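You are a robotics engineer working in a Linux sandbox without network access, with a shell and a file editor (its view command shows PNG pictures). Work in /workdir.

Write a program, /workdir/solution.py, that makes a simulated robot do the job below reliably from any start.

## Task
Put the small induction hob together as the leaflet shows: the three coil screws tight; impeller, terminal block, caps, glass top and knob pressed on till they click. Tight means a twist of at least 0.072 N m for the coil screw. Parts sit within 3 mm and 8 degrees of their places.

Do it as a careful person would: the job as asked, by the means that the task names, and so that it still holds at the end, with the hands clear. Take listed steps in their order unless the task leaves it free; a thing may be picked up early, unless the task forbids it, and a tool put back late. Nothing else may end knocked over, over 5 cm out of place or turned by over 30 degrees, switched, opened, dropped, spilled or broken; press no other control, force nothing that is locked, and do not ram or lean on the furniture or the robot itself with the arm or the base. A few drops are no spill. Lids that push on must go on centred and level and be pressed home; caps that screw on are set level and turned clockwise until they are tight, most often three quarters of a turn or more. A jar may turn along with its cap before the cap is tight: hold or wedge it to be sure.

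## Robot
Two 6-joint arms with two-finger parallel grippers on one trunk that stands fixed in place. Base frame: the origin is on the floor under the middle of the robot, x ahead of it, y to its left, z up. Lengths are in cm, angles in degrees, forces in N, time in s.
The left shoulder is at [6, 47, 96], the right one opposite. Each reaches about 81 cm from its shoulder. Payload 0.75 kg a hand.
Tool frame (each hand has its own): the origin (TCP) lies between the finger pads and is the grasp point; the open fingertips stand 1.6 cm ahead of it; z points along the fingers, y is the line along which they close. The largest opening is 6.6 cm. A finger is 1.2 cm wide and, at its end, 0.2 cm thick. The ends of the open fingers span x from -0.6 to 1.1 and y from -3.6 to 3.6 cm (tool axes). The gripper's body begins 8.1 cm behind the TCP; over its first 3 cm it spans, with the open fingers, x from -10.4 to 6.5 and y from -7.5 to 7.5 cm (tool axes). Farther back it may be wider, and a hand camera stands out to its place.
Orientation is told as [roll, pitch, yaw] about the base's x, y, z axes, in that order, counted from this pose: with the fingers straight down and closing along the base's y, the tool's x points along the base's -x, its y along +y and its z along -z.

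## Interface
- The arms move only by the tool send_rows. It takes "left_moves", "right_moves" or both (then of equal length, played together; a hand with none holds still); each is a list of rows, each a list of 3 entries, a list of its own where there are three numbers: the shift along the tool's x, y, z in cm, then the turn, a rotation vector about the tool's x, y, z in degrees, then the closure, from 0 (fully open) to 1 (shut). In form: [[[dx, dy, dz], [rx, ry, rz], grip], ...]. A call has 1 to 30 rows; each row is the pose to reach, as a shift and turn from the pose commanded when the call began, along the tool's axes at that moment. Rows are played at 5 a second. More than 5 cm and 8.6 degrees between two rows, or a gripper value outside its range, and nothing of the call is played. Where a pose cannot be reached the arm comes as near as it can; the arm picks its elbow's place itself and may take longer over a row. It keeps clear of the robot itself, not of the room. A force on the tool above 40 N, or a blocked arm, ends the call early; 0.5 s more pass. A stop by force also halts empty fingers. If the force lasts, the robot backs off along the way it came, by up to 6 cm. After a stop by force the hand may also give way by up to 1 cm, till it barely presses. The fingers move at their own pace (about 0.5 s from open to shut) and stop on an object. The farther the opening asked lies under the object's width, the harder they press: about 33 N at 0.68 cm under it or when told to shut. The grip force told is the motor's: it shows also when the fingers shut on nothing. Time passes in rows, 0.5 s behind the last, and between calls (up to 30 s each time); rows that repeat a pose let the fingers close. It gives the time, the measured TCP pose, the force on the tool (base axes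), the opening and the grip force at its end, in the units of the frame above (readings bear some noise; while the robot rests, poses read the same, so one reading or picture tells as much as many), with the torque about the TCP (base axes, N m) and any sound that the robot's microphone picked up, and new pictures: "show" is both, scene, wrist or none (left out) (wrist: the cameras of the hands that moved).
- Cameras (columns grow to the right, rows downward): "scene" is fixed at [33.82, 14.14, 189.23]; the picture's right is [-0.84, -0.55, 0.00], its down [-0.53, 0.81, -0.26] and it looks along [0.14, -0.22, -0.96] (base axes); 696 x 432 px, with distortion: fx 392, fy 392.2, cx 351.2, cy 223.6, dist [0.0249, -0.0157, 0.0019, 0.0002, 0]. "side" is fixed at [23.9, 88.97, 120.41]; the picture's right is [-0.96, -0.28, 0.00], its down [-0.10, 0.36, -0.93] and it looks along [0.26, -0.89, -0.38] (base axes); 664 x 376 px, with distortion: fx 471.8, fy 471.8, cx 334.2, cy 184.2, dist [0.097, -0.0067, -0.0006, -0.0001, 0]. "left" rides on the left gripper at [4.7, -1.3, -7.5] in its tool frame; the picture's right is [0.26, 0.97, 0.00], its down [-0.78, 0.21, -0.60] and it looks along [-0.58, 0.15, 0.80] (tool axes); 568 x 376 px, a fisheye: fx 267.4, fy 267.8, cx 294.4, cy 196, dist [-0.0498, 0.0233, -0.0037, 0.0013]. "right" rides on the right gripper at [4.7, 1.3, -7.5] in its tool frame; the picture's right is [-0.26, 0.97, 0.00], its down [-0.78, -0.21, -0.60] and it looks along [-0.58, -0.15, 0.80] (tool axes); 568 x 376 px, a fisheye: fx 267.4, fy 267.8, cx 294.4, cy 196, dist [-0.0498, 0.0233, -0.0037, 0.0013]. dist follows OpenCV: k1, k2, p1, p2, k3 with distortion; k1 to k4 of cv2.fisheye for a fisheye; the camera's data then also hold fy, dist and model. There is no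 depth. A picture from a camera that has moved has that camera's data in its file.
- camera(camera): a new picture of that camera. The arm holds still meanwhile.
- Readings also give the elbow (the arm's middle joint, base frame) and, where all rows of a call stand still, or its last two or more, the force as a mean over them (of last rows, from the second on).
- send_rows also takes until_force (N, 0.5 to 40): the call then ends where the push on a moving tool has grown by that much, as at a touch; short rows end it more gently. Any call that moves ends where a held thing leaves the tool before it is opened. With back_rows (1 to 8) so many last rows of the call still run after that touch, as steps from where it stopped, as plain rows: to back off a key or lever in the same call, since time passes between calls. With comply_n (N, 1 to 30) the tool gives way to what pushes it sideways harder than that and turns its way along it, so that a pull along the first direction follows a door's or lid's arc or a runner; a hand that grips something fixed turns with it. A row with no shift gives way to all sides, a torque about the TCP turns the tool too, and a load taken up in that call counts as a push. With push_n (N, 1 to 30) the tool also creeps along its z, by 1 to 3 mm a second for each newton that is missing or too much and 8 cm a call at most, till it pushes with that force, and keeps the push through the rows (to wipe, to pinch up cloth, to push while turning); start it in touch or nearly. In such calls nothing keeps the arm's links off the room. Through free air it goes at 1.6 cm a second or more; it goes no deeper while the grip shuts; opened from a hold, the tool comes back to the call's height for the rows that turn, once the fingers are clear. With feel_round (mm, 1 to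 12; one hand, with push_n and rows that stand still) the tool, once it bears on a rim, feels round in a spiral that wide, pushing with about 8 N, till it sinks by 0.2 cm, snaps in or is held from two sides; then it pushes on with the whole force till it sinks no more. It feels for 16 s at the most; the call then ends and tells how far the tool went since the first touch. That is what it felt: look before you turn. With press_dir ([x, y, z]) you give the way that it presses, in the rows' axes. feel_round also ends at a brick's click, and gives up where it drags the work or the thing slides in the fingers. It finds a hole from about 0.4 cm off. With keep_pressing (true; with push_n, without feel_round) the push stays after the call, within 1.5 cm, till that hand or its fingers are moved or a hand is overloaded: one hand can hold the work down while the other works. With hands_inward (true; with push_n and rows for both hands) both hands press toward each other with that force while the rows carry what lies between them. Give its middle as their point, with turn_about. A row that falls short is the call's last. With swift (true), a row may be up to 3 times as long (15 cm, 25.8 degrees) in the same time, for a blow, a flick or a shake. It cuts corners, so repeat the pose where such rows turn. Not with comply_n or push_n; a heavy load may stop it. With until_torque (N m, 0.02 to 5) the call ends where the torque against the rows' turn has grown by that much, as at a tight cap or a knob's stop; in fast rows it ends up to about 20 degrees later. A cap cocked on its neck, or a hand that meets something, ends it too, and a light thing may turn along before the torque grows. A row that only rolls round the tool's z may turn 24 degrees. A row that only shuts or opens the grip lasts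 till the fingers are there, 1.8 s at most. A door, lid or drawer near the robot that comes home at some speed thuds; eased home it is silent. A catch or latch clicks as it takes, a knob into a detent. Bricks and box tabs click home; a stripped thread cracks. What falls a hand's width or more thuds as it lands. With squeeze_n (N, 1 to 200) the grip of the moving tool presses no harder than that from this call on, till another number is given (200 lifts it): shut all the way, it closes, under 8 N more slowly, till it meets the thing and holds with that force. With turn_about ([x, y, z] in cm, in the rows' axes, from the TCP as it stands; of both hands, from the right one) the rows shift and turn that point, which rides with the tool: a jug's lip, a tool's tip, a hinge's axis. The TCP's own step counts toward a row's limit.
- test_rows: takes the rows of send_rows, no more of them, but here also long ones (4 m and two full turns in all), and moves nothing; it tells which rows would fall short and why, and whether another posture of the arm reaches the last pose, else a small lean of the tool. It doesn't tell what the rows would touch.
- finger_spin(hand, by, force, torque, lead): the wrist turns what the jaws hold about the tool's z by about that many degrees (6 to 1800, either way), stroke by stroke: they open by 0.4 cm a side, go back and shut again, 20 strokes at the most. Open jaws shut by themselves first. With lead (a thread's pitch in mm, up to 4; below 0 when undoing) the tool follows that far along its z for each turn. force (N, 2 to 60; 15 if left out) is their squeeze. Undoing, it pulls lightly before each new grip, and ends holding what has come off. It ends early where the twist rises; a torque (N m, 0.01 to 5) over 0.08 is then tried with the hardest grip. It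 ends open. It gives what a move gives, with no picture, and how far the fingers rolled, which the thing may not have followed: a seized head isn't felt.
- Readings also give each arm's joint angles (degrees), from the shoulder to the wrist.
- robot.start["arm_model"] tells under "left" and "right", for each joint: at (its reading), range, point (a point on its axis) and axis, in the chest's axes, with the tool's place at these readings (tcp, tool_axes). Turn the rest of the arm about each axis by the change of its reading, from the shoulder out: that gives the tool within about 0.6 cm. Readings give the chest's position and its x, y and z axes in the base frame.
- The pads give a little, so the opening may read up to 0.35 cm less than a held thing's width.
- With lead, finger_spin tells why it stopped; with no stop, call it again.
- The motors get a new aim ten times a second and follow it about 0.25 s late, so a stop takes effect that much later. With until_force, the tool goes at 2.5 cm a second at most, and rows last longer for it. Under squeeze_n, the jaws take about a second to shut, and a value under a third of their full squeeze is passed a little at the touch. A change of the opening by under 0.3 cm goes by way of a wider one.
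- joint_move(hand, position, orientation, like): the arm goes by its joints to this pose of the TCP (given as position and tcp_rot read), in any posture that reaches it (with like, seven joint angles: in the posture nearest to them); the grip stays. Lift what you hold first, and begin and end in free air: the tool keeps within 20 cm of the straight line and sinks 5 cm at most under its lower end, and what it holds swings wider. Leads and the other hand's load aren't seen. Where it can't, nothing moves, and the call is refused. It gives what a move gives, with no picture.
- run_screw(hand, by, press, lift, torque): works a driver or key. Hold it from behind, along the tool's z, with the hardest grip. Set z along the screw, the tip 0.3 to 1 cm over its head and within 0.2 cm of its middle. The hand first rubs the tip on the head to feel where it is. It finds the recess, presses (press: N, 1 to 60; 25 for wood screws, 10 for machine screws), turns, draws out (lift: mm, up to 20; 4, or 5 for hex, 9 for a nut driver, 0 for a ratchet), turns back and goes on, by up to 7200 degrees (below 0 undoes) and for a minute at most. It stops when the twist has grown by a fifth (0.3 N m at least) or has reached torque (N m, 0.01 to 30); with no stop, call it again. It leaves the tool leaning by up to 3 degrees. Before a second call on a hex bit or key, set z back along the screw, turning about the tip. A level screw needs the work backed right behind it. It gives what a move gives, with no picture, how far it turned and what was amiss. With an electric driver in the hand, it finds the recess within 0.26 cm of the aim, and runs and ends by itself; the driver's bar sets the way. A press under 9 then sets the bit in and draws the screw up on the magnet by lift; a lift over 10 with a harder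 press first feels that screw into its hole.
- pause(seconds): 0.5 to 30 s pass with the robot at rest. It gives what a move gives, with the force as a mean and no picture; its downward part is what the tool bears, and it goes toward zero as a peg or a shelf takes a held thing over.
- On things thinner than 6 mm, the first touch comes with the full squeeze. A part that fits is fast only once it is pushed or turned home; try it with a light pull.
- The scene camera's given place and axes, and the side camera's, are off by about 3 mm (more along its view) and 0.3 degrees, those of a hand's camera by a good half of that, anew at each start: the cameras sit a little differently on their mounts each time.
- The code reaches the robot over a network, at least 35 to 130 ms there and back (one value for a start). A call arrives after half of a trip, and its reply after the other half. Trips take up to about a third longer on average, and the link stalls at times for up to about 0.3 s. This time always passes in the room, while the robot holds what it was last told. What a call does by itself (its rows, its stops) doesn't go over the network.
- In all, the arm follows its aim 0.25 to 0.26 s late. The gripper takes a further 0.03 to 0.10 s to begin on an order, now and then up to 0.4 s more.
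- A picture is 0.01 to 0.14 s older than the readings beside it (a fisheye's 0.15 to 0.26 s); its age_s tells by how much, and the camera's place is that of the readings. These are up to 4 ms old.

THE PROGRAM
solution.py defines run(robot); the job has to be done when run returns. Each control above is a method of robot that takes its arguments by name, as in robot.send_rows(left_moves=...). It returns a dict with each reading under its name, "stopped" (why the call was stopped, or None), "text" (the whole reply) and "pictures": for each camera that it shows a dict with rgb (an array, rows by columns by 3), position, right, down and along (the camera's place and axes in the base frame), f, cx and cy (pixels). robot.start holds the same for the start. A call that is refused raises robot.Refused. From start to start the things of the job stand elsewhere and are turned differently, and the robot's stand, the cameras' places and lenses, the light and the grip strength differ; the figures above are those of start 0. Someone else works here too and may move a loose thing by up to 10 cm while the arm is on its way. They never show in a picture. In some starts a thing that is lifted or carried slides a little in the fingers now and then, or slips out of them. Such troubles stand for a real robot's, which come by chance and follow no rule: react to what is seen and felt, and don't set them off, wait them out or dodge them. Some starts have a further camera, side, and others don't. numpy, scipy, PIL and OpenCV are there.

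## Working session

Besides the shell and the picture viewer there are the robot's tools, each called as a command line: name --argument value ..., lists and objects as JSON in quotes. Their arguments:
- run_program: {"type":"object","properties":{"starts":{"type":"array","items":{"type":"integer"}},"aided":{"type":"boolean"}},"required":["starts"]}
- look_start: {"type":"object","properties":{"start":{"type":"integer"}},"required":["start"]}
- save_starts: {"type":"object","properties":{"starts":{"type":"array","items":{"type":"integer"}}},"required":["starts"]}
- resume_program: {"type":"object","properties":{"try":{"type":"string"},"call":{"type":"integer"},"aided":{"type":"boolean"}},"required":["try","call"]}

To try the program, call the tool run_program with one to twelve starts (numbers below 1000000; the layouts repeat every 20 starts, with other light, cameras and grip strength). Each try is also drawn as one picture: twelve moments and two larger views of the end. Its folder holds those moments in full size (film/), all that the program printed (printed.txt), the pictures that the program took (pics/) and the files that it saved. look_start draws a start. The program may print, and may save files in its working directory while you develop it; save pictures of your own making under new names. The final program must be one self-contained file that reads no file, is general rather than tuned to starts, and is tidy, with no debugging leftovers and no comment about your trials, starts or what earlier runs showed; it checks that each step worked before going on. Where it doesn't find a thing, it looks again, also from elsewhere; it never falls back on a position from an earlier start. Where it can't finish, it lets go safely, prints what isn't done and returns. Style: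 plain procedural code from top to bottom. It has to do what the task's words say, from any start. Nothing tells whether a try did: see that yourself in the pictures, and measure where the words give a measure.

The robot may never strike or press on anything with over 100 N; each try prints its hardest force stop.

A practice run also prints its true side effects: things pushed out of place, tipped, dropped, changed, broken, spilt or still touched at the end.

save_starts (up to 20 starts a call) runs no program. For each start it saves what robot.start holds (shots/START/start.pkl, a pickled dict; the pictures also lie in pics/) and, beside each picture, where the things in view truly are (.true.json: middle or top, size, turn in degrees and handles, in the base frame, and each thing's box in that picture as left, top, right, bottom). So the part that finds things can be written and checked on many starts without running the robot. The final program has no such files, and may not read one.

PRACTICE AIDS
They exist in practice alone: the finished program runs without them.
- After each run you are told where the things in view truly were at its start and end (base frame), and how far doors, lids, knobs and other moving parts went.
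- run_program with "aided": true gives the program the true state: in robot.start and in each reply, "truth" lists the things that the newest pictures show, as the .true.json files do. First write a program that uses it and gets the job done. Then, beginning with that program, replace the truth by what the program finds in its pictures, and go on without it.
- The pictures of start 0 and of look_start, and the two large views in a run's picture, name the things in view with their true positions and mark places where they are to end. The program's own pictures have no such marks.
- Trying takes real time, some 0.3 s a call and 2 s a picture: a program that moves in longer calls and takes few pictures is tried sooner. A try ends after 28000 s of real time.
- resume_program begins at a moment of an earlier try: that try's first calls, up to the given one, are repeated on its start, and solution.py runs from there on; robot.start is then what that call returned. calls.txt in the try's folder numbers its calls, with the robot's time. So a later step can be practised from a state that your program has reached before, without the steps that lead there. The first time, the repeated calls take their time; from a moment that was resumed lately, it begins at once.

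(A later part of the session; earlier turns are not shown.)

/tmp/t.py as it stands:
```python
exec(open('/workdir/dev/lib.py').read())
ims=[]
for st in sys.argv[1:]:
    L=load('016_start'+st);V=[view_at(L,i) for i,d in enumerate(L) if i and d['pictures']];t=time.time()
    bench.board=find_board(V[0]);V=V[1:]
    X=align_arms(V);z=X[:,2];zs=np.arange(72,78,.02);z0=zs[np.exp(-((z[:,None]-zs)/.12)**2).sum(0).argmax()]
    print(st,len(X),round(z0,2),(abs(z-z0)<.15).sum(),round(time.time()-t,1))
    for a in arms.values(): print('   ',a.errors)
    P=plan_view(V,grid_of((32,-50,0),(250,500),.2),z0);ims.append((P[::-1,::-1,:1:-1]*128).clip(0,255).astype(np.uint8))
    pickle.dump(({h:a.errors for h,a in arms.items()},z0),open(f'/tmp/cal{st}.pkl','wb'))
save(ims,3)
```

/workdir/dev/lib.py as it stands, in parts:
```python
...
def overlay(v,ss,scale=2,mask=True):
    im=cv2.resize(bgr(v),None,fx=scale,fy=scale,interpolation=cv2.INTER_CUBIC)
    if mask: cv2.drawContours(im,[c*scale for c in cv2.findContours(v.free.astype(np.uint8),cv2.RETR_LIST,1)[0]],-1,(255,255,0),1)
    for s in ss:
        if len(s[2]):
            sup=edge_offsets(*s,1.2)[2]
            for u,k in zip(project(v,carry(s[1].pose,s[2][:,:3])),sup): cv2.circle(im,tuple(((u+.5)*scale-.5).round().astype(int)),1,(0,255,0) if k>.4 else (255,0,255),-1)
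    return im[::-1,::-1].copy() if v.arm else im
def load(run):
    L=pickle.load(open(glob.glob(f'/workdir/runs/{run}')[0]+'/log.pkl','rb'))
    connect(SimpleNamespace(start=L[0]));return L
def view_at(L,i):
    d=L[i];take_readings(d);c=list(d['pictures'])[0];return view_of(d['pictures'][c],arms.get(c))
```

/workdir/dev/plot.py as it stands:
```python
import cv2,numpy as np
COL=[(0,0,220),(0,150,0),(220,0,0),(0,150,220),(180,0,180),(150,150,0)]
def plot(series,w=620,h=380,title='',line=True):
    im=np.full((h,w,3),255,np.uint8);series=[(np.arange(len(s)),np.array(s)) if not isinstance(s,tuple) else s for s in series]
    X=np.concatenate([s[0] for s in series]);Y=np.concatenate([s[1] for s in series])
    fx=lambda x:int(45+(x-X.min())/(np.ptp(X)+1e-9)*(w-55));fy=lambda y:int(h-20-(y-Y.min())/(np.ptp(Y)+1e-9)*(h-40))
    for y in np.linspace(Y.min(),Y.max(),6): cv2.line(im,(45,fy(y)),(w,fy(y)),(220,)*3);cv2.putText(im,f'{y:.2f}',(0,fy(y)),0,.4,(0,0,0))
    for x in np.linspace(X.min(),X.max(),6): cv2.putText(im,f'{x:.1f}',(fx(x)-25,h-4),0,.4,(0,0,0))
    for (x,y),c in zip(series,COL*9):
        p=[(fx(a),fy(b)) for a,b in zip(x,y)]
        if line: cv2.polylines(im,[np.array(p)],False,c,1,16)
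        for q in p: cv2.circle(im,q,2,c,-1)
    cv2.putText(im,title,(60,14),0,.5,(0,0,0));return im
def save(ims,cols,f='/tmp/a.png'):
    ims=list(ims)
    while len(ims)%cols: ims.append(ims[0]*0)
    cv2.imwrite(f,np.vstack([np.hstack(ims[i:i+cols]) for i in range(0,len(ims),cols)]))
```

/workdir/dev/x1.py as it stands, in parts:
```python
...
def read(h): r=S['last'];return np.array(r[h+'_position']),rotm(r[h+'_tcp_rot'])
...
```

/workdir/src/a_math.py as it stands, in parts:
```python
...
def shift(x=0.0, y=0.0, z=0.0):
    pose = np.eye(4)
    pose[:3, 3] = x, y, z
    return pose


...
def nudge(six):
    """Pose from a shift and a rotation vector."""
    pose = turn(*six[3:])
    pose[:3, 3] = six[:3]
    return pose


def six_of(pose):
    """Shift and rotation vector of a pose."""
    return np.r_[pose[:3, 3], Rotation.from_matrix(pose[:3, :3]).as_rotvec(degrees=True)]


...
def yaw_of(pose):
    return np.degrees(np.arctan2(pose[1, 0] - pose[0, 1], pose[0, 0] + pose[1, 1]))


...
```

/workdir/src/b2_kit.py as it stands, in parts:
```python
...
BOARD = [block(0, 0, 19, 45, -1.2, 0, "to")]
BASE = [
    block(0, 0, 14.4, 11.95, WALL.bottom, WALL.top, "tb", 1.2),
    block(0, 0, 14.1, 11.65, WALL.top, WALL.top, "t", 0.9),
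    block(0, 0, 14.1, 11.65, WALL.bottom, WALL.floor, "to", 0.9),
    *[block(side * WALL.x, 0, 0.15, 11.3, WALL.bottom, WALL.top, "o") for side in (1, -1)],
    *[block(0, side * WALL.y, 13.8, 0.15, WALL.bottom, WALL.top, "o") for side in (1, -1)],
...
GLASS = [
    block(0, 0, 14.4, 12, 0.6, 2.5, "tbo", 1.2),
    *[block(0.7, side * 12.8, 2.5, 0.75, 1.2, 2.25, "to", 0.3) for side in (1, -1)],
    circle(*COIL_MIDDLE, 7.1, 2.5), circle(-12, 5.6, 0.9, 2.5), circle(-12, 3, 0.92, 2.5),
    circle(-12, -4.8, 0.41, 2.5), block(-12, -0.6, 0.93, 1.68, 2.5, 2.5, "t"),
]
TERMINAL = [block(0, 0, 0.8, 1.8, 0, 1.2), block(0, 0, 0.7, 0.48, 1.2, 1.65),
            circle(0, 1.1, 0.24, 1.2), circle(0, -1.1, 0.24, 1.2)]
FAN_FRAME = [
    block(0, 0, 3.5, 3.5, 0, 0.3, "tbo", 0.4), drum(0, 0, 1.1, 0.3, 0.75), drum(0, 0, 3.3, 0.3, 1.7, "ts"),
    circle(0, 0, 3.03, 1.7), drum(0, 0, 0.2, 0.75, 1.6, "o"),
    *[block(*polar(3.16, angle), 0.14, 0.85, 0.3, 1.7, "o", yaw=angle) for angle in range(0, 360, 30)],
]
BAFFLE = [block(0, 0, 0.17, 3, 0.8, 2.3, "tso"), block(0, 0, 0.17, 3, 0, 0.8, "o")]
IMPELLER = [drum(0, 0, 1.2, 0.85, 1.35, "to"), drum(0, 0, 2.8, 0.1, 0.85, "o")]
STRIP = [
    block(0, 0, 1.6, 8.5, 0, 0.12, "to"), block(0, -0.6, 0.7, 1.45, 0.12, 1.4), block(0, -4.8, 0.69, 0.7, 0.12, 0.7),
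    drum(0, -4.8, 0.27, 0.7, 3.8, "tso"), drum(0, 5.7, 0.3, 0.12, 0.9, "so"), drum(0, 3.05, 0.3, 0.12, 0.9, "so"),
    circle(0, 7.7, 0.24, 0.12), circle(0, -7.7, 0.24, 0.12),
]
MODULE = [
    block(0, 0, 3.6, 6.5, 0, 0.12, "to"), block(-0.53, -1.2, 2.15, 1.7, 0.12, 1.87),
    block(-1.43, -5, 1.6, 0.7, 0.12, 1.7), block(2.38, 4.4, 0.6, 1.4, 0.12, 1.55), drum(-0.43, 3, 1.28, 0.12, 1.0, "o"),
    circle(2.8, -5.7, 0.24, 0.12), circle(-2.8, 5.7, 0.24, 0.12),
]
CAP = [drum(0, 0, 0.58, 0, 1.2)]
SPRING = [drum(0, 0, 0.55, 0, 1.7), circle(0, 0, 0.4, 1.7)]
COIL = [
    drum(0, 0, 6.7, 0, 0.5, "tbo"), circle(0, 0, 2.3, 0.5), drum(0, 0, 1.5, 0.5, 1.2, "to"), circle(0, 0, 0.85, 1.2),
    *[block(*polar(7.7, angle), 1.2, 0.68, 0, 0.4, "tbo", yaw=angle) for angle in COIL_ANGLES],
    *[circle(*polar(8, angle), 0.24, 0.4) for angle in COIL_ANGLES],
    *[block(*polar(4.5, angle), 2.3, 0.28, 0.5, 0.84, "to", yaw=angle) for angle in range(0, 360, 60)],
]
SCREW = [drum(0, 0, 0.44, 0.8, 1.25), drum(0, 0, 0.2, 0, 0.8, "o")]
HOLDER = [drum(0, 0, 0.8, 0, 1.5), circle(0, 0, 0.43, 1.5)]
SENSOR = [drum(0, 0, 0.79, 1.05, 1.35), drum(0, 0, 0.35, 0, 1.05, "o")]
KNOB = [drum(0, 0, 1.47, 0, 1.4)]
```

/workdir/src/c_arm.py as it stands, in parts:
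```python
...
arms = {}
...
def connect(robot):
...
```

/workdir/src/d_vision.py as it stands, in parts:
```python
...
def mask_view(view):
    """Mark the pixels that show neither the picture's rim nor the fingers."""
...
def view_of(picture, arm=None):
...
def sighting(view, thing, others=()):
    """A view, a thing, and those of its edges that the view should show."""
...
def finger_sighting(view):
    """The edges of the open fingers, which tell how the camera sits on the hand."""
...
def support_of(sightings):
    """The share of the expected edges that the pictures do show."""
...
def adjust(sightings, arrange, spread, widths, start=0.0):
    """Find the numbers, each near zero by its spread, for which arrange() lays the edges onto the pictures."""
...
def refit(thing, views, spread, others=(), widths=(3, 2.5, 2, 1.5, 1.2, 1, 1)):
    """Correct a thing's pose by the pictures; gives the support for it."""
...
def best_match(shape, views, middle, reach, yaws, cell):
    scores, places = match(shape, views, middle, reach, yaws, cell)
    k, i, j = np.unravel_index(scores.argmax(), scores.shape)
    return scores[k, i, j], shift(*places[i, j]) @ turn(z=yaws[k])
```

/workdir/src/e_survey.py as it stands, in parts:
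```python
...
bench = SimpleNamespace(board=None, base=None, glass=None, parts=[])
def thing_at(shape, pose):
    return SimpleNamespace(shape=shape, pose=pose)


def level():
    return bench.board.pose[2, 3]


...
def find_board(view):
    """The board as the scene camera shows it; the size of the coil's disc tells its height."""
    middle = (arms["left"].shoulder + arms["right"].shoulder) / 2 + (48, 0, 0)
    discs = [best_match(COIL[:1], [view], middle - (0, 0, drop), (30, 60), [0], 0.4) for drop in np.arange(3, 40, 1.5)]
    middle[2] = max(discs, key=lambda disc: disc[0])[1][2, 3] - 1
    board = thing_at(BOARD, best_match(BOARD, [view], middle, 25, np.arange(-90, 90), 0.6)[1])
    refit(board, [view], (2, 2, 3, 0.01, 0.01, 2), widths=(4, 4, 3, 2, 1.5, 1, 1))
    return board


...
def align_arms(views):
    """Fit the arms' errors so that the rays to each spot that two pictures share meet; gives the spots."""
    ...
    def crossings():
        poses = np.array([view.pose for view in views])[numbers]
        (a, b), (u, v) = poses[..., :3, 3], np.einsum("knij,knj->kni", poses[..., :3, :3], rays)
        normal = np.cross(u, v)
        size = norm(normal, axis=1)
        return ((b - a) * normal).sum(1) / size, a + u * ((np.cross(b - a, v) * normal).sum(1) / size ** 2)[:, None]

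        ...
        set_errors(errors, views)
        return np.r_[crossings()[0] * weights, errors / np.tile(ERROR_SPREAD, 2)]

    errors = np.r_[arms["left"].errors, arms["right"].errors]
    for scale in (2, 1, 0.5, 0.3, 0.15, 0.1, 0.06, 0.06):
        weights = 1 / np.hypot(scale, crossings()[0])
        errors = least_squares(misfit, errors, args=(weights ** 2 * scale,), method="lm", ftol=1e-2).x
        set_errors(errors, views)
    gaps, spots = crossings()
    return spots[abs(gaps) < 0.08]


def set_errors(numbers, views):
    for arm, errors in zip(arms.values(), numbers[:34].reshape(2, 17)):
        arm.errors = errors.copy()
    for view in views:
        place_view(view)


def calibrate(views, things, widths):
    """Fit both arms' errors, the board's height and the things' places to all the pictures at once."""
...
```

run_program --starts '[0,1,2,10,18,33]' --aided true

```text
start 0: the program ran to its end; ended at 54 s after 31 calls; force stops 0; side effects: none; picture: runs/016_start0/film.png
truly, at the start (base frame, cm): cooling fan frame middle [69.8, -41.5, 76.0], turned -90.0 degrees; green power module middle [49.8, -23.5, 77.1], turned -90.0 degrees; key and display strip middle [39.8, -1.5, 78.1], turned -90.0 degrees; touch key spring middle [52.8, -34.5, 76.0], turned -90.0 degrees; touch key spring middle [52.8, -39.0, 76.0], turned -90.0 degrees; air baffle middle [46.8, -41.5, 76.3], turned -90.0 degrees; induction coil middle [65.4, -25.5, 76.8], turned -90.0 degrees; sensor holder middle [52.8, -43.5, 75.9], turned -90.0 degrees; heat sensor middle [40.8, -32.5, 76.0], turned -90.0 degrees; fan impeller middle [60.3, -41.5, 75.9], turned -90.0 degrees; red retaining cap middle [39.8, 15.0, 75.8], turned -90.0 degrees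; red retaining cap middle [39.8, 19.4, 75.8], turned -90.0 degrees; red retaining cap middle [39.8, 23.8, 75.8], turned -90.0 degrees; red retaining cap middle [39.8, 28.2, 75.8], turned -90.0 degrees; mains terminal block middle [46.8, -34.0, 76.0], turned -90.0 degrees; coil screw middle [40.8, -17.5, 75.8], turned -90.0 degrees
truly, at the end (base frame, cm): cooling fan frame middle [69.8, -41.5, 76.0], turned -90.0 degrees; green power module middle [49.8, -23.5, 77.1], turned -90.0 degrees; key and display strip middle [39.8, -1.5, 78.1], turned -90.0 degrees; touch key spring middle [52.8, -34.5, 76.0], turned -90.0 degrees; touch key spring middle [52.8, -39.0, 76.0], turned -90.0 degrees; air baffle middle [46.8, -41.5, 76.3], turned -90.0 degrees; induction coil middle [65.4, -25.5, 76.8], turned -90.0 degrees; sensor holder middle [52.8, -43.5, 75.9], turned -90.0 degrees; heat sensor middle [40.8, -32.5, 76.0], turned -90.0 degrees; fan impeller middle [60.3, -41.5, 75.9], turned -90.0 degrees; red retaining cap middle [39.8, 15.0, 75.8], turned -90.0 degrees; red retaining cap middle [39.8, 19.4, 75.8], turned -90.0 degrees; red retaining cap middle [39.8, 23.8, 75.8], turned -90.0 degrees; red retaining cap middle [39.8, 28.2, 75.8], turned -90.0 degrees; mains terminal block middle [46.8, -34.0, 76.0], turned -90.0 degrees; coil screw middle [40.8, -17.5, 75.8], turned -90.0 degrees
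[55.89 -3.95 70.81  0.   -0.   -0.18] 54.1

start 1: the program ran to its end; ended at 52 s after 31 calls; force stops 0; side effects: none; picture: runs/016_start1/film.png
truly, at the start (base frame, cm): cooling fan frame middle [69.8, -41.5, 76.0], turned -90.0 degrees; green power module middle [49.8, -23.5, 77.1], turned -90.0 degrees; key and display strip middle [39.8, -1.5, 78.1], turned -90.0 degrees; touch key spring middle [52.8, -34.5, 76.0], turned -90.0 degrees; touch key spring middle [52.8, -39.0, 76.0], turned -90.0 degrees; air baffle middle [46.8, -41.5, 76.3], turned -90.0 degrees; induction coil middle [65.4, -25.5, 76.8], turned -90.0 degrees; sensor holder middle [52.8, -43.5, 75.9], turned -90.0 degrees; heat sensor middle [40.8, -32.5, 76.0], turned -90.0 degrees; fan impeller middle [60.3, -41.5, 75.9], turned -90.0 degrees; red retaining cap middle [39.8, 15.0, 75.8], turned -90.0 degrees; red retaining cap middle [39.8, 19.4, 75.8], turned -90.0 degrees; red retaining cap middle [39.8, 23.8, 75.8], turned -90.0 degrees; red retaining cap middle [39.8, 28.2, 75.8], turned -90.0 degrees; mains terminal block middle [46.8, -34.0, 76.0], turned -90.0 degrees; coil screw middle [40.8, -17.5, 75.8], turned -90.0 degrees
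truly, at the end (base frame, cm): cooling fan frame middle [69.8, -41.5, 76.0], turned -90.0 degrees; green power module middle [49.8, -23.5, 77.1], turned -90.0 degrees; key and display strip middle [39.8, -1.5, 78.1], turned -90.0 degrees; touch key spring middle [52.8, -39.0, 76.0], turned -90.0 degrees; air baffle middle [46.8, -41.5, 76.3], turned -90.0 degrees; induction coil middle [65.4, -25.5, 76.8], turned -90.0 degrees; sensor holder middle [52.8, -43.5, 75.9], turned -90.0 degrees; heat sensor middle [40.8, -32.5, 76.0], turned -90.0 degrees; fan impeller middle [60.3, -41.5, 75.9], turned -90.0 degrees; red retaining cap middle [39.8, 15.0, 75.8], turned -90.0 degrees; red retaining cap middle [39.8, 19.4, 75.8], turned -90.0 degrees; red retaining cap middle [39.8, 23.8, 75.8], turned -90.0 degrees; red retaining cap middle [39.8, 28.2, 75.8], turned -90.0 degrees; mains terminal block middle [46.8, -34.0, 76.0], turned -90.0 degrees; coil screw middle [40.8, -17.5, 75.8], turned -90.0 degrees; coil screw middle [40.8, -21.5, 75.8], turned -90.0 degrees
[55.44 -1.65 75.38 -0.    0.    0.03] 52.5

start 2: the program ran to its end; ended at 54 s after 31 calls; force stops 0; side effects: none; picture: runs/016_start2/film.png
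truly, at the start (base frame, cm): cooling fan frame middle [69.8, -41.5, 76.0], turned -90.0 degrees; green power module middle [49.8, -23.5, 77.1], turned -90.0 degrees; key and display strip middle [39.8, -1.5, 78.1], turned -90.0 degrees; touch key spring middle [52.8, -34.5, 76.0], turned -90.0 degrees; touch key spring middle [52.8, -39.0, 76.0], turned -90.0 degrees; air baffle middle [46.8, -41.5, 76.3], turned -90.0 degrees; induction coil middle [65.4, -25.5, 76.8], turned -90.0 degrees; sensor holder middle [52.8, -43.5, 75.9], turned -90.0 degrees; heat sensor middle [40.8, -32.5, 76.0], turned -90.0 degrees; fan impeller middle [60.3, -41.5, 75.9], turned -90.0 degrees; red retaining cap middle [39.8, 15.0, 75.8], turned -90.0 degrees; red retaining cap middle [39.8, 19.4, 75.8], turned -90.0 degrees; red retaining cap middle [39.8, 23.8, 75.8], turned -90.0 degrees; red retaining cap middle [39.8, 28.2, 75.8], turned -90.0 degrees; mains terminal block middle [46.8, -34.0, 76.0], turned -90.0 degrees; coil screw middle [40.8, -25.5, 75.8], turned -90.0 degrees
truly, at the end (base frame, cm): cooling fan frame middle [69.8, -41.5, 76.0], turned -90.0 degrees; green power module middle [49.8, -23.5, 77.1], turned -90.0 degrees; key and display strip middle [39.8, -1.5, 78.1], turned -90.0 degrees; touch key spring middle [52.8, -34.5, 76.0], turned -90.0 degrees; touch key spring middle [52.8, -39.0, 76.0], turned -90.0 degrees; air baffle middle [46.8, -41.5, 76.3], turned -90.0 degrees; induction coil middle [65.4, -25.5, 76.8], turned -90.0 degrees; sensor holder middle [52.8, -43.5, 75.9], turned -90.0 degrees; heat sensor middle [40.8, -32.5, 76.0], turned -90.0 degrees; fan impeller middle [60.3, -41.5, 75.9], turned -90.0 degrees; red retaining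 cap middle [39.8, 15.0, 75.8], turned -90.0 degrees; red retaining cap middle [39.8, 19.4, 75.8], turned -90.0 degrees; red retaining cap middle [39.8, 23.8, 75.8], turned -90.0 degrees; red retaining cap middle [39.8, 28.2, 75.8], turned -90.0 degrees; mains terminal block middle [46.8, -34.0, 76.0], turned -90.0 degrees; coil screw middle [40.8, -17.5, 75.8], turned -90.0 degrees
[56.13 -1.19 74.74 -0.   -0.    0.23] 53.9

start 10: the program ran to its end; ended at 54 s after 31 calls; force stops 0; side effects: none; picture: runs/016_start10/film.png
truly, at the start (base frame, cm): cooling fan frame middle [69.8, -41.5, 76.0], turned -90.0 degrees; green power module middle [49.8, -23.5, 77.1], turned -90.0 degrees; key and display strip middle [39.8, -1.5, 78.1], turned -90.0 degrees; touch key spring middle [52.8, -34.5, 76.0], turned -90.0 degrees; touch key spring middle [52.8, -39.0, 76.0], turned -90.0 degrees; air baffle middle [46.8, -41.5, 76.3], turned -90.0 degrees; induction coil middle [65.4, -25.5, 76.8], turned -90.0 degrees; sensor holder middle [52.8, -43.5, 75.9], turned -90.0 degrees; heat sensor middle [40.8, -32.5, 76.0], turned -90.0 degrees; fan impeller middle [60.3, -41.5, 75.9], turned -90.0 degrees; red retaining cap middle [39.8, 15.0, 75.8], turned -90.0 degrees; red retaining cap middle [39.8, 19.4, 75.8], turned -90.0 degrees; red retaining cap middle [39.8, 23.8, 75.8], turned -90.0 degrees; red retaining cap middle [39.8, 28.2, 75.8], turned -90.0 degrees; mains terminal block middle [46.8, -34.0, 76.0], turned -90.0 degrees; coil screw middle [40.8, -17.5, 75.8], turned -90.0 degrees
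truly, at the end (base frame, cm): cooling fan frame middle [69.8, -41.5, 76.0], turned -90.0 degrees; green power module middle [49.8, -23.5, 77.1], turned -90.0 degrees; key and display strip middle [39.8, -1.5, 78.1], turned -90.0 degrees; touch key spring middle [52.8, -34.5, 76.0], turned -90.0 degrees; touch key spring middle [52.8, -39.0, 76.0], turned -90.0 degrees; air baffle middle [46.8, -41.5, 76.3], turned -90.0 degrees; induction coil middle [65.4, -25.5, 76.8], turned -90.0 degrees; sensor holder middle [52.8, -43.5, 75.9], turned -90.0 degrees; heat sensor middle [40.8, -32.5, 76.0], turned -90.0 degrees; fan impeller middle [60.3, -41.5, 75.9], turned -90.0 degrees; red retaining cap middle [39.8, 15.0, 75.8], turned -90.0 degrees; red retaining cap middle [39.8, 19.4, 75.8], turned -90.0 degrees; red retaining cap middle [39.8, 23.8, 75.8], turned -90.0 degrees; red retaining cap middle [39.8, 28.2, 75.8], turned -90.0 degrees; mains terminal block middle [46.8, -34.0, 76.0], turned -90.0 degrees; coil screw middle [40.8, -17.5, 75.8], turned -90.0 degrees
[55.96 -2.17 74.5  -0.    0.   -0.12] 53.7

start 18: the program ran to its end; ended at 53 s after 31 calls; force stops 0; side effects: none; picture: runs/016_start18/film.png
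truly, at the start (base frame, cm): cooling fan frame middle [69.8, -41.5, 76.0], turned -90.0 degrees; green power module middle [49.8, -23.5, 77.1], turned -90.0 degrees; key and display strip middle [39.8, -1.5, 78.1], turned -90.0 degrees; touch key spring middle [52.8, -34.5, 76.0], turned -90.0 degrees; touch key spring middle [52.8, -39.0, 76.0], turned -90.0 degrees; air baffle middle [46.8, -41.5, 76.3], turned -90.0 degrees; induction coil middle [65.4, -25.5, 76.8], turned -90.0 degrees; sensor holder middle [52.8, -43.5, 75.9], turned -90.0 degrees; heat sensor middle [40.8, -32.5, 76.0], turned -90.0 degrees; fan impeller middle [60.3, -41.5, 75.9], turned -90.0 degrees; red retaining cap middle [39.8, 15.0, 75.8], turned -90.0 degrees; red retaining cap middle [39.8, 19.4, 75.8], turned -90.0 degrees; red retaining cap middle [39.8, 23.8, 75.8], turned -90.0 degrees; red retaining cap middle [39.8, 28.2, 75.8], turned -90.0 degrees; mains terminal block middle [46.8, -34.0, 76.0], turned -90.0 degrees; coil screw middle [40.8, -17.5, 75.8], turned -90.0 degrees
truly, at the end (base frame, cm): cooling fan frame middle [69.8, -41.5, 76.0], turned -90.0 degrees; green power module middle [49.8, -23.5, 77.1], turned -90.0 degrees; key and display strip middle [39.8, -1.5, 78.1], turned -90.0 degrees; touch key spring middle [52.8, -34.5, 76.0], turned -90.0 degrees; touch key spring middle [52.8, -39.0, 76.0], turned -90.0 degrees; air baffle middle [46.8, -41.5, 76.3], turned -90.0 degrees; induction coil middle [65.4, -25.5, 76.8], turned -90.0 degrees; sensor holder middle [52.8, -43.5, 75.9], turned -90.0 degrees; heat sensor middle [40.8, -32.5, 76.0], turned -90.0 degrees; fan impeller middle [60.3, -41.5, 75.9], turned -90.0 degrees; red retaining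 cap middle [39.8, 15.0, 75.8], turned -90.0 degrees; red retaining cap middle [39.8, 19.4, 75.8], turned -90.0 degrees; red retaining cap middle [39.8, 23.8, 75.8], turned -90.0 degrees; red retaining cap middle [39.8, 28.2, 75.8], turned -90.0 degrees; mains terminal block middle [46.8, -34.0, 76.0], turned -90.0 degrees; coil screw middle [40.8, -17.5, 75.8], turned -90.0 degrees
[55.77 -1.53 74.92 -0.    0.    0.02] 53.2

start 33: the program ran to its end; ended at 53 s after 31 calls; force stops 0; side effects: none; picture: runs/016_start33/film.png
truly, at the start (base frame, cm): cooling fan frame middle [69.8, -41.5, 76.0], turned -90.0 degrees; green power module middle [49.8, -23.5, 77.1], turned -90.0 degrees; key and display strip middle [39.8, -1.5, 78.1], turned -90.0 degrees; touch key spring middle [52.8, -34.5, 76.0], turned -90.0 degrees; touch key spring middle [52.8, -39.0, 76.0], turned -90.0 degrees; air baffle middle [46.8, -41.5, 76.3], turned -90.0 degrees; induction coil middle [65.4, -25.5, 76.8], turned -90.0 degrees; sensor holder middle [52.8, -43.5, 75.9], turned -90.0 degrees; heat sensor middle [40.8, -32.5, 76.0], turned -90.0 degrees; fan impeller middle [60.3, -41.5, 75.9], turned -90.0 degrees; red retaining cap middle [39.8, 15.0, 75.8], turned -90.0 degrees; red retaining cap middle [39.8, 19.4, 75.8], turned -90.0 degrees; red retaining cap middle [39.8, 23.8, 75.8], turned -90.0 degrees; red retaining cap middle [39.8, 28.2, 75.8], turned -90.0 degrees; mains terminal block middle [46.8, -34.0, 76.0], turned -90.0 degrees; coil screw middle [40.8, -25.5, 75.8], turned -90.0 degrees
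truly, at the end (base frame, cm): cooling fan frame middle [69.8, -41.5, 76.0], turned -90.0 degrees; green power module middle [49.8, -23.5, 77.1], turned -90.0 degrees; key and display strip middle [39.8, -1.5, 78.1], turned -90.0 degrees; touch key spring middle [52.8, -34.5, 76.0], turned -90.0 degrees; touch key spring middle [52.8, -39.0, 76.0], turned -90.0 degrees; air baffle middle [46.8, -41.5, 76.3], turned -90.0 degrees; induction coil middle [65.4, -25.5, 76.8], turned -90.0 degrees; sensor holder middle [52.8, -43.5, 75.9], turned -90.0 degrees; heat sensor middle [40.8, -32.5, 76.0], turned -90.0 degrees; fan impeller middle [60.3, -41.5, 75.9], turned -90.0 degrees; red retaining cap middle [39.8, 15.0, 75.8], turned -90.0 degrees; red retaining cap middle [39.8, 19.4, 75.8], turned -90.0 degrees; red retaining cap middle [39.8, 23.8, 75.8], turned -90.0 degrees; red retaining cap middle [39.8, 28.2, 75.8], turned -90.0 degrees; mains terminal block middle [46.8, -34.0, 76.0], turned -90.0 degrees; coil screw middle [40.8, -17.5, 75.8], turned -90.0 degrees
[55.89 -1.66 75.38 -0.    0.    0.08] 53.3
```

```bash
cd /workdir; sed -i "s/015_/016_/; s/if d\['call'\]=='camera'/if i and d['pictures']/" /tmp/t.py; python /tmp/t.py 0 1 2 10 18 33; for s in 0 1 ; do python /tmp/kba3.py s$s 016_start$s ; done 2>&1 | tail -30
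```

```text
0 63 74.7 18 3.3
    [ 0.14  0.13  0.01  0.94 -0.18 -0.29  0.19 -0.03  0.01  0.01 -0.01 -0.04 -0.04  0.03 -0.03 -0.02 -0.01]
    [ 0.03 -0.03  0.05 -2.75  0.24  0.07 -0.13 -0.02 -0.01 -0.01  0.01  0.05  0.04 -0.06  0.01 -0.11 -0.08]
1 104 74.98 23 3.1
    [-0.2   0.21  0.09  2.61 -0.39  0.11  0.26  0.1  -0.03  0.   -0.01 -0.05  0.15 -0.08 -0.14  0.02 -0.  ]
    [-0.2  -0.05  0.22  1.89  0.78  2.2  -0.17  0.18  0.03 -0.    0.01  0.02  0.08  0.11  0.16  0.16  0.12]
2 107 74.98 34 3.1
    [-0.   -0.22 -0.   -0.06  0.35  0.82 -0.32 -0.01  0.   -0.    0.03 -0.04 -0.05 -0.01  0.02 -0.06 -0.03]
    [ 0.07  0.18 -0.08  0.75 -0.43  5.84  0.06 -0.13 -0.    0.   -0.03 -0.09 -0.09 -0.09  0.02 -0.12 -0.05]
10 151 75.36 36 3.2
    [-0.09  0.    0.23  1.37  0.8  -1.95 -0.04  0.25 -0.02 -0.    0.02  0.05  0.14 -0.05  0.01  0.06  0.01]
    [-0.23  0.11 -0.05  2.11 -0.53  1.11  0.1  -0.1   0.02  0.   -0.02 -0.21  0.02  0.05 -0.18 -0.08 -0.06]
18 101 75.5 31 3.0
    [ 0.11  0.08  0.07 -0.24  0.12 -0.76  0.04  0.05  0.02 -0.   -0.01  0.09 -0.02  0.09  0.09  0.02  0.01]
    [ 0.14  0.03  0.04 -0.61 -0.31 -2.94  0.04 -0.04 -0.02  0.    0.01 -0.06  0.09 -0.07 -0.04  0.02 -0.02]
33 165 74.9 49 3.0
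    [-0.18  0.12 -0.11  1.87 -0.35  1.1   0.19 -0.12 -0.02  0.   -0.01  0.08 -0.05 -0.1  -0.    0.05  0.05]
    [-0.14  0.    0.13  0.2   0.7  -2.59 -0.18  0.16  0.02 -0.    0.01 -0.22  0.13  0.05  0.16  0.19  0.1 ]
603 0.6794486283686415
687 0.7538461864949484
104 0.19462075003066615
401 0.18160636024534701
left [ 0.     0.008  0.033 -0.528  0.349  0.863 -0.035  0.025  0.     0.     0.    -0.176  0.091 -0.074  0.006 -0.008 -0.004]
right [ 0.008  0.29   0.158 -2.734  0.667 -0.033 -0.057 -0.151  0.    -0.    -0.036  0.157  0.117 -0.653  0.091 -0.213 -0.16 ]
[(17, 0.58)]
1148 0.7329827239736479
1506 0.7301935519687561
4 0.21612166506398356
44 0.14705202278633756
left [ 0.     0.071 -0.056  4.065 -0.374 -1.916  0.077 -0.048 -0.    -0.    -0.025 -0.319  0.164  0.111 -0.12   0.031 -0.002]
right [0. 0. 0. 0. 0. 0. 0. 0. 0. 0. 0. 0. 0. 0. 0. 0. 0.]
[]
```

```bash
cd /workdir && python - <<'E'
s=open('src/e_survey.py').read()
s=s.replace('''    board = thing_at(BOARD, best_match(BOARD, [view], middle, 25, np.arange(-90, 90), 0.6)[1])
    refit(board, [view], (2, 2, 3, 0.01, 0.01, 2), widths=(4, 4, 3, 2, 1.5, 1, 1))
    return board''','''    rough = best_match(BOARD, [view], middle, 25, np.arange(-90, 90), 0.7)[1]
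    boards = [best_match(BOARD, [view], rough[:3, 3] + (0, 0, rise), 4, yaw_of(rough) + np.arange(-2, 2.2, 0.5), 0.35)
              for rise in np.arange(-4, 4.1, 0.5)]
    return thing_at(BOARD, max(boards, key=lambda board: board[0])[1])''')
s=s.replace('''    gaps, spots = crossings()
    return spots[abs(gaps) < 0.08]
''','''    gaps, spots = crossings()
    heights = spots[abs(gaps) < 0.08, 2]
    votes = (abs(heights - heights[:, None]) < 0.2).sum(1) * np.exp(-0.5 * (heights - level()) ** 2)
    bench.board.pose[2, 3] = heights[votes.argmax()]
''')
open('src/e_survey.py','w').write(s)
E
cat > /tmp/t2.py <<'E'
exec(open('/workdir/dev/lib.py').read())
R=[]
for i in range(20):
    s=pickle.load(open(f'/workdir/shots/{i}/start.pkl','rb'));connect(SimpleNamespace(start=s));R.append(six_of(find_board(view_of(s['pictures']['scene'])).pose)[[0,1,2,5]])
print(np.array(R).T.round(1))
E
python /tmp/t2.py
cat > /tmp/t.py <<'E'
exec(open('/workdir/dev/lib.py').read())
for st in sys.argv[1:]:
    L=load('016_start'+st);V=[view_at(L,i) for i,d in enumerate(L) if i and d['pictures']];t=time.time()
    bench.board=find_board(V[0]);V=V[1:]
    align_arms(V)
    c=bench.board.pose[:3,3]
    so,bench.board.pose=best_match(BOARD,V,c,2.5,yaw_of(bench.board.pose)+np.arange(-1.5,1.6,.5),.3)
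    sg,G=best_match(GLASS,V,c,(15,40),np.arange(0,360,3),.4)
    sb,B=best_match(BASE,V,c,(15,40),np.arange(0,360,3),.4)
    sc,C=best_match(COIL,V,c+(0,0,1),(20,45),np.arange(-60,60,4),.3)
    print(st,c,round(so,2),round(sg,2),G[:2,3],round(yaw_of(G)),round(sb,2),B[:2,3],round(yaw_of(B)),round(sc,2),C[:2,3],round(yaw_of(C)))
    T=[bench.board,thing_at(BASE,B),thing_at(GLASS,G),thing_at(COIL,C)]
    s1=calibrate(V,T,(5,5,4,4,3,3,2,2,1.5,1.5,1,1,1));s1=calibrate(V,T,(2,2,1.5,1.5,1,1,1))
    print('   ',round(s1,2),*[six_of(x.pose)[[0,1,2,5]] for x in T],round(time.time()-t,1))
    for a in arms.values(): print('   ',a.errors)
    pickle.dump(({h:a.errors for h,a in arms.items()},[x.pose for x in T]),open(f'/tmp/cal{st}.pkl','wb'))
save([cv2.resize(overlay(v,[sighting(v,x,T) for x in T]+[finger_sighting(v)]),None,fx=.8,fy=.8,interpolation=cv2.INTER_AREA) for v in (V[2],V[5],V[8],V[10])],2)
E
python /tmp/t.py 1 2 10 18 33 0
```

```text
[[55.8 55.4 56.1 56.8 55.8 56.8 55.8 56.1 56.1 55.4 55.8 55.8 55.4 56.4 55.4 55.8 56.5 56.1 55.8 55.4]
 [-1.8 -1.7 -1.  -1.4 -1.4 -1.7 -1.7 -1.  -2.1 -1.  -2.1 -1.7 -1.7 -1.7 -1.7 -1.  -0.7 -1.  -1.4 -1.4]
 [74.5 74.5 75.  75.  74.5 75.  75.5 74.5 75.5 75.  75.  75.  75.  75.  74.5 75.  74.5 75.  74.5 75. ]
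 [ 0.   0.   0.   0.   0.   0.   0.5  0.5  0.   0.  -0.5  0.   0.5  0.   0.   0.5  0.   0.   0.   0. ]]
1 [55.4  -1.75 74.76] 0.64 0.49 [57.8  28.25] 0 0.41 [57.   28.25] -177 0.56 [ 64.1  -24.85] 0
    0.69 [55.67 -1.75 75.07 -0.51] [  58.63   26.97   75.07 -176.68] [59.29 27.36 75.07 -0.37] [ 64.01 -25.76  76.07  -0.54] 7.3
    [-1.83  0.8  -0.2   4.52 -1.35 -0.29 -0.43 -0.15 -0.2  -0.09 -0.11 -0.09 -0.02  0.01 -0.34 -0.11 -0.11]
    [-1.16  0.02  0.07  2.02  1.62  2.14  0.08 -0.03  0.2   0.09  0.11  0.19  0.07  0.25 -0.27  0.1   0.18]
2 [56.1  -1.05 74.99] 0.61 0.48 [60.5  26.95] 0 0.45 [58.5  27.75] 177 0.61 [ 64.2  -25.05] 0
    0.67 [55.81 -1.39 75.2   0.1 ] [ 57.92  27.98  75.2  179.28] [59.52 27.43 75.2   0.2 ] [ 64.35 -25.38  76.2    0.14] 6.7
    [ 0.85 -0.95  0.25 -1.99  0.74  2.82 -0.11  0.52  0.05  0.06 -0.03  0.15 -0.05  0.2  -0.63  0.35 -0.08]
    [-0.08  0.16 -0.24  0.63 -0.06  5.76  0.01 -0.24 -0.05 -0.06  0.03  0.04 -0.16 -0.1   0.02  0.09  0.12]
10 [55.75 -2.1  75.37] 0.69 0.67 [58.55 27.9 ] 0 0.48 [58.55 -0.9 ] 0 0.57 [ 64.15 -24.9 ] 0
    0.79 [55.74 -0.96 75.08  0.59] [58.93 -0.84 75.08  0.56] [58.65 28.11 75.08  0.59] [ 64.49 -24.8   76.08   0.64] 7.2
    [ 0.23  0.42 -0.08  1.39  1.67 -1.98 -0.13 -0.04  0.01 -0.06 -0.03  0.14  0.11 -0.28 -0.12  0.   -0.05]
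    [-0.14  0.44 -0.33  1.88 -0.6   0.91 -0.11 -0.23 -0.01  0.06  0.03 -0.16 -0.05  0.31 -0.04 -0.09  0.24]
18 [55.75 -1.4  75.39] 0.64 0.62 [58.95 27.  ] 0 0.48 [58.95 -1.8 ] 0 0.6 [ 64.15 -25.7 ] 0
    0.79 [55.43 -1.19 75.05  0.51] [58.66 -1.13 75.05  0.42] [58.43 27.83 75.05  0.44] [ 64.13 -25.11  76.05   0.41] 7.7
    [ 0.87  0.3  -0.07 -1.3   2.58 -1.5  -0.05 -0.04  0.11  0.02 -0.04  0.07  0.06 -0.05 -0.4   0.   -0.23]
    [ 0.69  0.33  0.1  -0.74 -0.53 -2.95 -0.09 -0.28 -0.11 -0.03  0.04  0.03  0.07  0.23 -0.04 -0.05  0.05]
33 [56.1  -1.75 74.83] 0.61 0.66 [59.3  28.25] 0 0.48 [58.9  -1.35] 0 0.6 [ 64.2  -25.75] 0
    0.79 [55.83 -1.75 75.2  -0.48] [59.04 -1.7  75.2  -0.53] [59.31 27.25 75.2  -0.5 ] [ 64.13 -25.76  76.2   -0.56] 7.8
    [-0.86  0.48 -0.56  2.06 -0.34  1.31 -0.09 -0.35 -0.09 -0.14 -0.12  0.19 -0.17  0.04 -0.18  0.15 -0.07]
    [-0.42  0.44  0.    0.06  1.49 -2.68 -0.13 -0.49  0.09  0.14  0.12 -0.2   0.05 -0.05  0.08  0.17  0.29]
0 [55.75 -1.75 74.49] 0.45 0.4 [59.35 26.65] 0 0.44 [57.35 26.65] 180 0.49 [ 65.35 -26.35] 0
    0.66 [54.59 -2.52 74.9  -1.17] [  57.01   26.11   74.9  -179.64] [58.9  26.36 74.9  -0.7 ] [ 64.49 -26.84  75.9   -1.21] 7.0
    [-1.02 -0.81  1.01 -0.08 -0.97  0.3  -0.06  0.55 -0.09 -0.15 -0.04 -0.17  0.23  0.05 -0.35 -0.65 -0.37]
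    [-0.34  0.39  0.28 -2.79  0.88  0.19 -0.17 -0.18  0.09  0.14  0.04  0.22 -0.   -0.39 -0.19  0.4   0.05]
```

View /tmp/a.png

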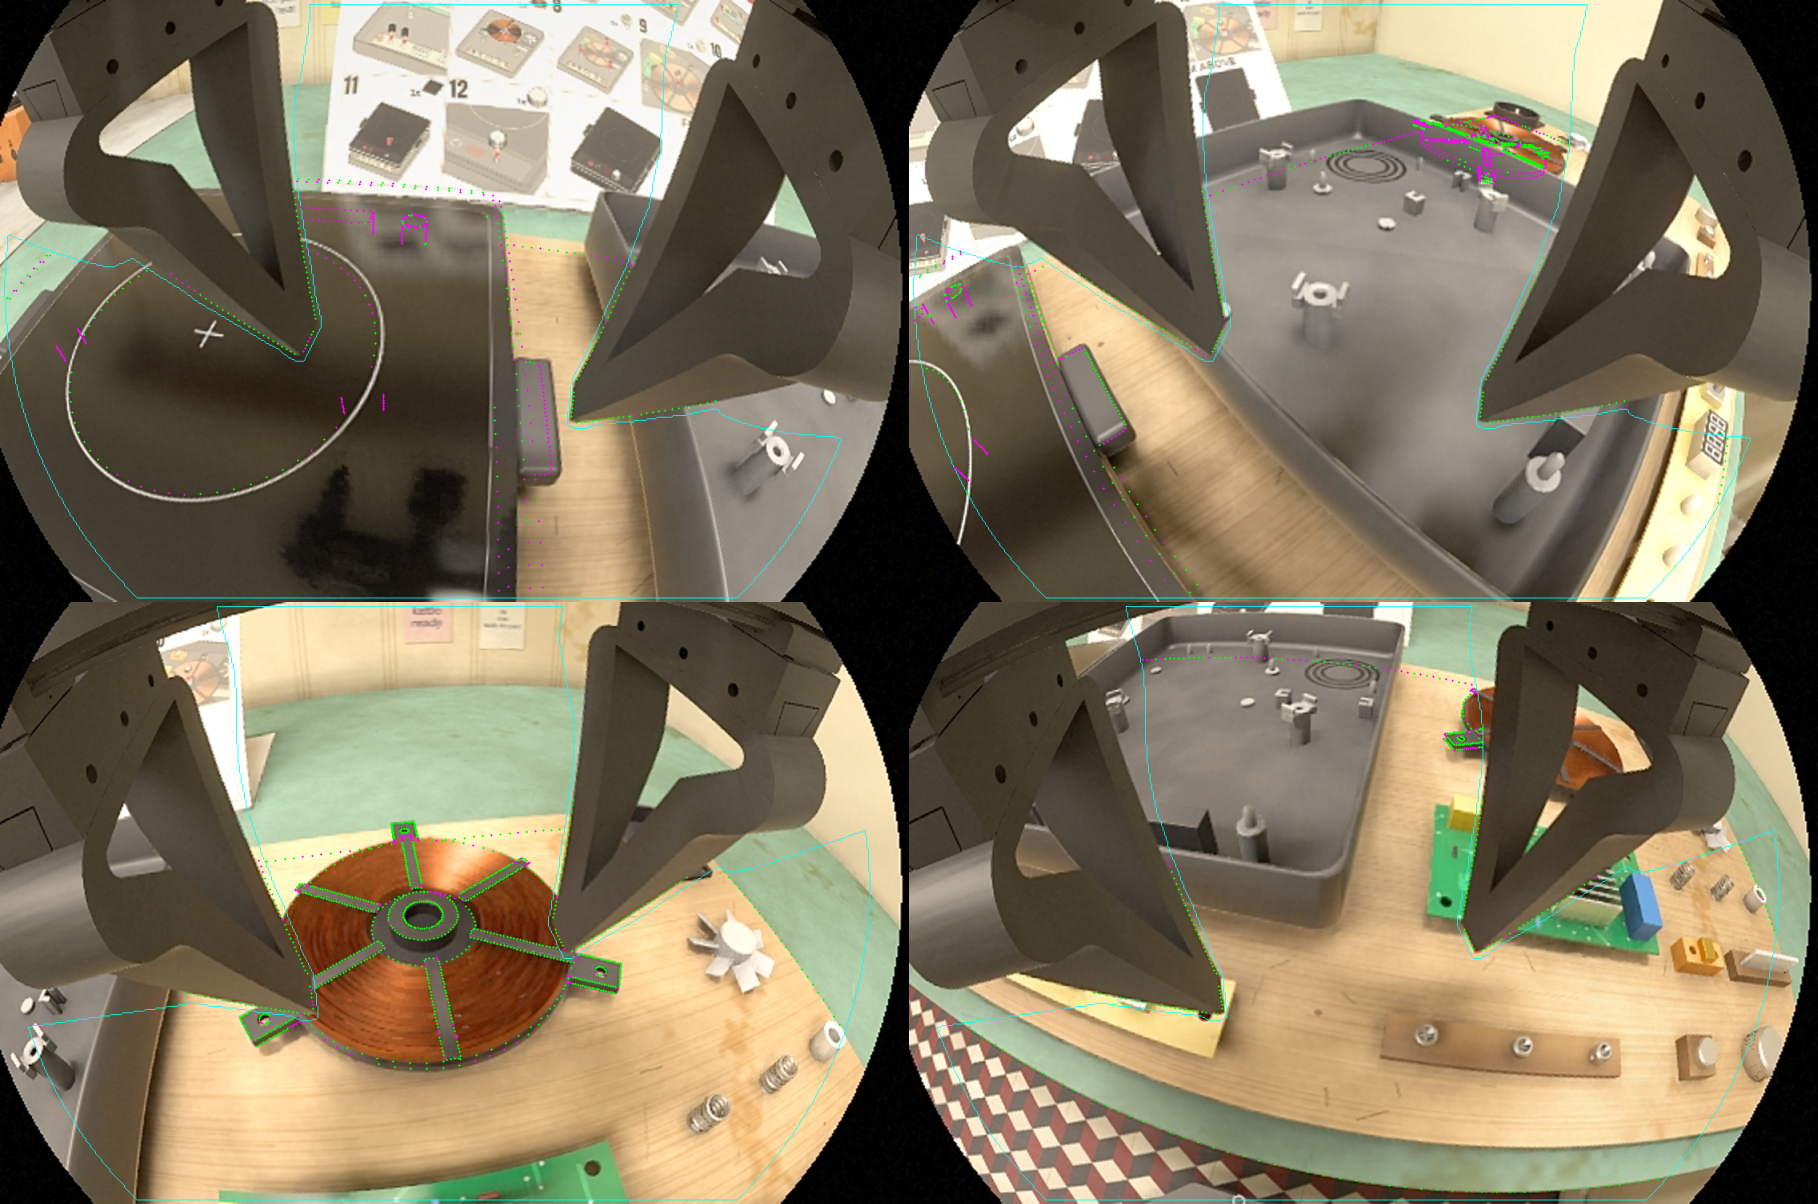

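```bash
cd /workdir && cat >> dev/lib.py <<'E'
TRUE=[('board',BOARD,55.6,-1.5,0),('base',BASE,58.8,-1.5,0),('glass',GLASS,58.8,27.5,0),('coil',COIL,64.3,-25.5,1),('module',MODULE,49.8,-23.5,1),('strip',STRIP,39.8,-1.5,1),('fan',FAN_FRAME,69.8,-41.5,0),('impeller',IMPELLER,60.3,-41.5,0),('terminal',TERMINAL,46.8,-34,0),('baffle',BAFFLE,46.8,-41.5,0),('holder',HOLDER,52.8,-43.5,0),('sensor',SENSOR,40.8,-32.5,.1),('knob',KNOB,40.8,-39,0)]+[('spring',SPRING,52.8,y,0) for y in(-34.5,-39)]+[('screw',SCREW,40.8,y,0) for y in(-17.5,-21.5,-25.5)]+[('cap',CAP,39.8,y,0) for y in(15,19.4,23.8,28.2)]
def true_things(): return [SimpleNamespace(name=n,shape=s,pose=shift(x,y,75.2+z)) for n,s,x,y,z in TRUE]
E
cat > /tmp/t3.py <<'E'
exec(open('/workdir/dev/lib.py').read())
for st in sys.argv[1:]:
    L=load('016_start'+st);V=[view_at(L,i) for i,d in enumerate(L) if i and d['pictures']][1:];T=true_things();bench.board=thing_at(BOARD,T[0].pose.copy())
    align_arms(V)
    sp=np.array([1,1,1,3,2,3,.5,.5]+[.5]*3+[.17]*3+[.25]*3);n=np.r_[arms['left'].errors,arms['right'].errors]
    for w in((12,12,10,10,8,8,6,6,5,5,4,4),(4,3,3,2,2,1.5,1.5,1,1,1)):
        for v in V: mask_view(v)
        S=[sighting(v,t,T[:3]) for v in V for t in T]+[finger_sighting(v) for v in V]
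        n=adjust(S,lambda n:set_errors(n,V),np.r_[sp,sp],w,n)
    print(st,round(support_of(S),2))
    for a in arms.values(): print('   ',a.errors)
    D=[]
    for v in V:
        p0=v.pose
        def ar(n): v.pose=shift(*p0[:3,3])@nudge(n)@shift(*-p0[:3,3])@p0
        D.append(adjust([sighting(v,t,T[:3]) for t in T],ar,[1]*6,(5,4,3,3,2,2,1.5,1,1,1)))
    print('    rms',np.sqrt(np.mean(np.square(D[:6]),0)),np.sqrt(np.mean(np.square(D[6:]),0)))
    pickle.dump((n,[v.pose for v in V]),open(f'/tmp/true{st}.pkl','wb'))
save([cv2.resize(overlay(v,[sighting(v,x,T) for x in T]),None,fx=.8,fy=.8,interpolation=cv2.INTER_AREA) for v in (V[3],V[5],V[6],V[10])],2)
E
python /tmp/t3.py 0 2 10 18 33 1
```

```text
0 0.79
    [ 0.29  0.68 -0.36 -0.36  1.11  0.55 -0.35  0.04  0.08 -0.09  0.02 -0.19  0.13  0.01 -0.32 -0.09 -0.2 ]
    [ 1.1   1.02 -0.7  -2.8   1.7   0.16 -0.24 -0.56  0.12 -0.03  0.22  0.18  0.03 -0.37  0.01  0.14 -0.05]
    rms [0.16 0.23 0.11 0.73 0.21 0.15] [0.06 0.11 0.11 0.35 0.16 0.11]
2 0.8
    [ 0.62  0.77 -0.59 -1.58  2.14  1.83 -0.41  0.16  0.33  0.01  0.06  0.14  0.06  0.14 -0.28 -0.18 -0.13]
    [-0.08  0.88 -0.53  0.7   0.17  5.66 -0.29 -0.45 -0.23 -0.21  0.19  0.03 -0.14 -0.07 -0.06 -0.04  0.13]
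    rms [0.18 0.16 0.11 0.33 0.26 0.19] [0.06 0.11 0.05 0.24 0.09 0.09]
10 0.76
    [-0.26  0.88 -0.23  1.42  1.75 -1.98 -0.31 -0.15  0.3  -0.22  0.2   0.15  0.11 -0.28 -0.2   0.02 -0.05]
    [-0.62  0.8  -0.58  2.   -0.52  0.79 -0.3  -0.1  -0.4  -0.18  0.27 -0.16 -0.04  0.32 -0.04 -0.11  0.27]
    rms [0.19 0.14 0.12 0.29 0.23 0.12] [0.08 0.11 0.06 0.23 0.12 0.12]
18 0.75
    [ 0.45  0.38 -0.46 -1.26  3.1  -1.52 -0.09 -0.14  0.62  0.06 -0.14  0.08  0.05 -0.06 -0.47  0.06 -0.24]
    [ 0.32  0.44  0.31 -0.65 -0.33 -3.08 -0.06 -0.73 -0.13 -0.09  0.25  0.02  0.08  0.25 -0.04 -0.09  0.08]
    rms [0.2  0.13 0.1  0.23 0.24 0.14] [0.07 0.1  0.1  0.21 0.15 0.11]
33 0.77
    [-0.3   0.9  -1.35  2.13 -0.09  1.23 -0.35  0.11 -0.81 -0.44 -0.19  0.2  -0.17  0.04 -0.2   0.16 -0.07]
    [ 0.09  0.31  0.47  0.21  1.85 -2.88  0.02 -1.26  0.44 -0.18  0.04 -0.2   0.06 -0.03  0.07  0.12  0.32]
    rms [0.18 0.14 0.1  0.28 0.22 0.14] [0.09 0.13 0.1  0.26 0.18 0.11]
1 0.75
    [-1.17  1.42 -1.    4.69 -1.26 -0.39 -0.63  0.21 -0.95 -0.56  0.17 -0.07 -0.02  0.   -0.49 -0.14 -0.12]
    [-0.59 -0.48  0.53  2.12  2.68  1.91  0.46 -1.39  0.67 -0.24 -0.29  0.18  0.12  0.26 -0.28 -0.13  0.21]
    rms [0.2  0.15 0.11 0.34 0.25 0.16] [0.1  0.13 0.12 0.26 0.28 0.09]
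```

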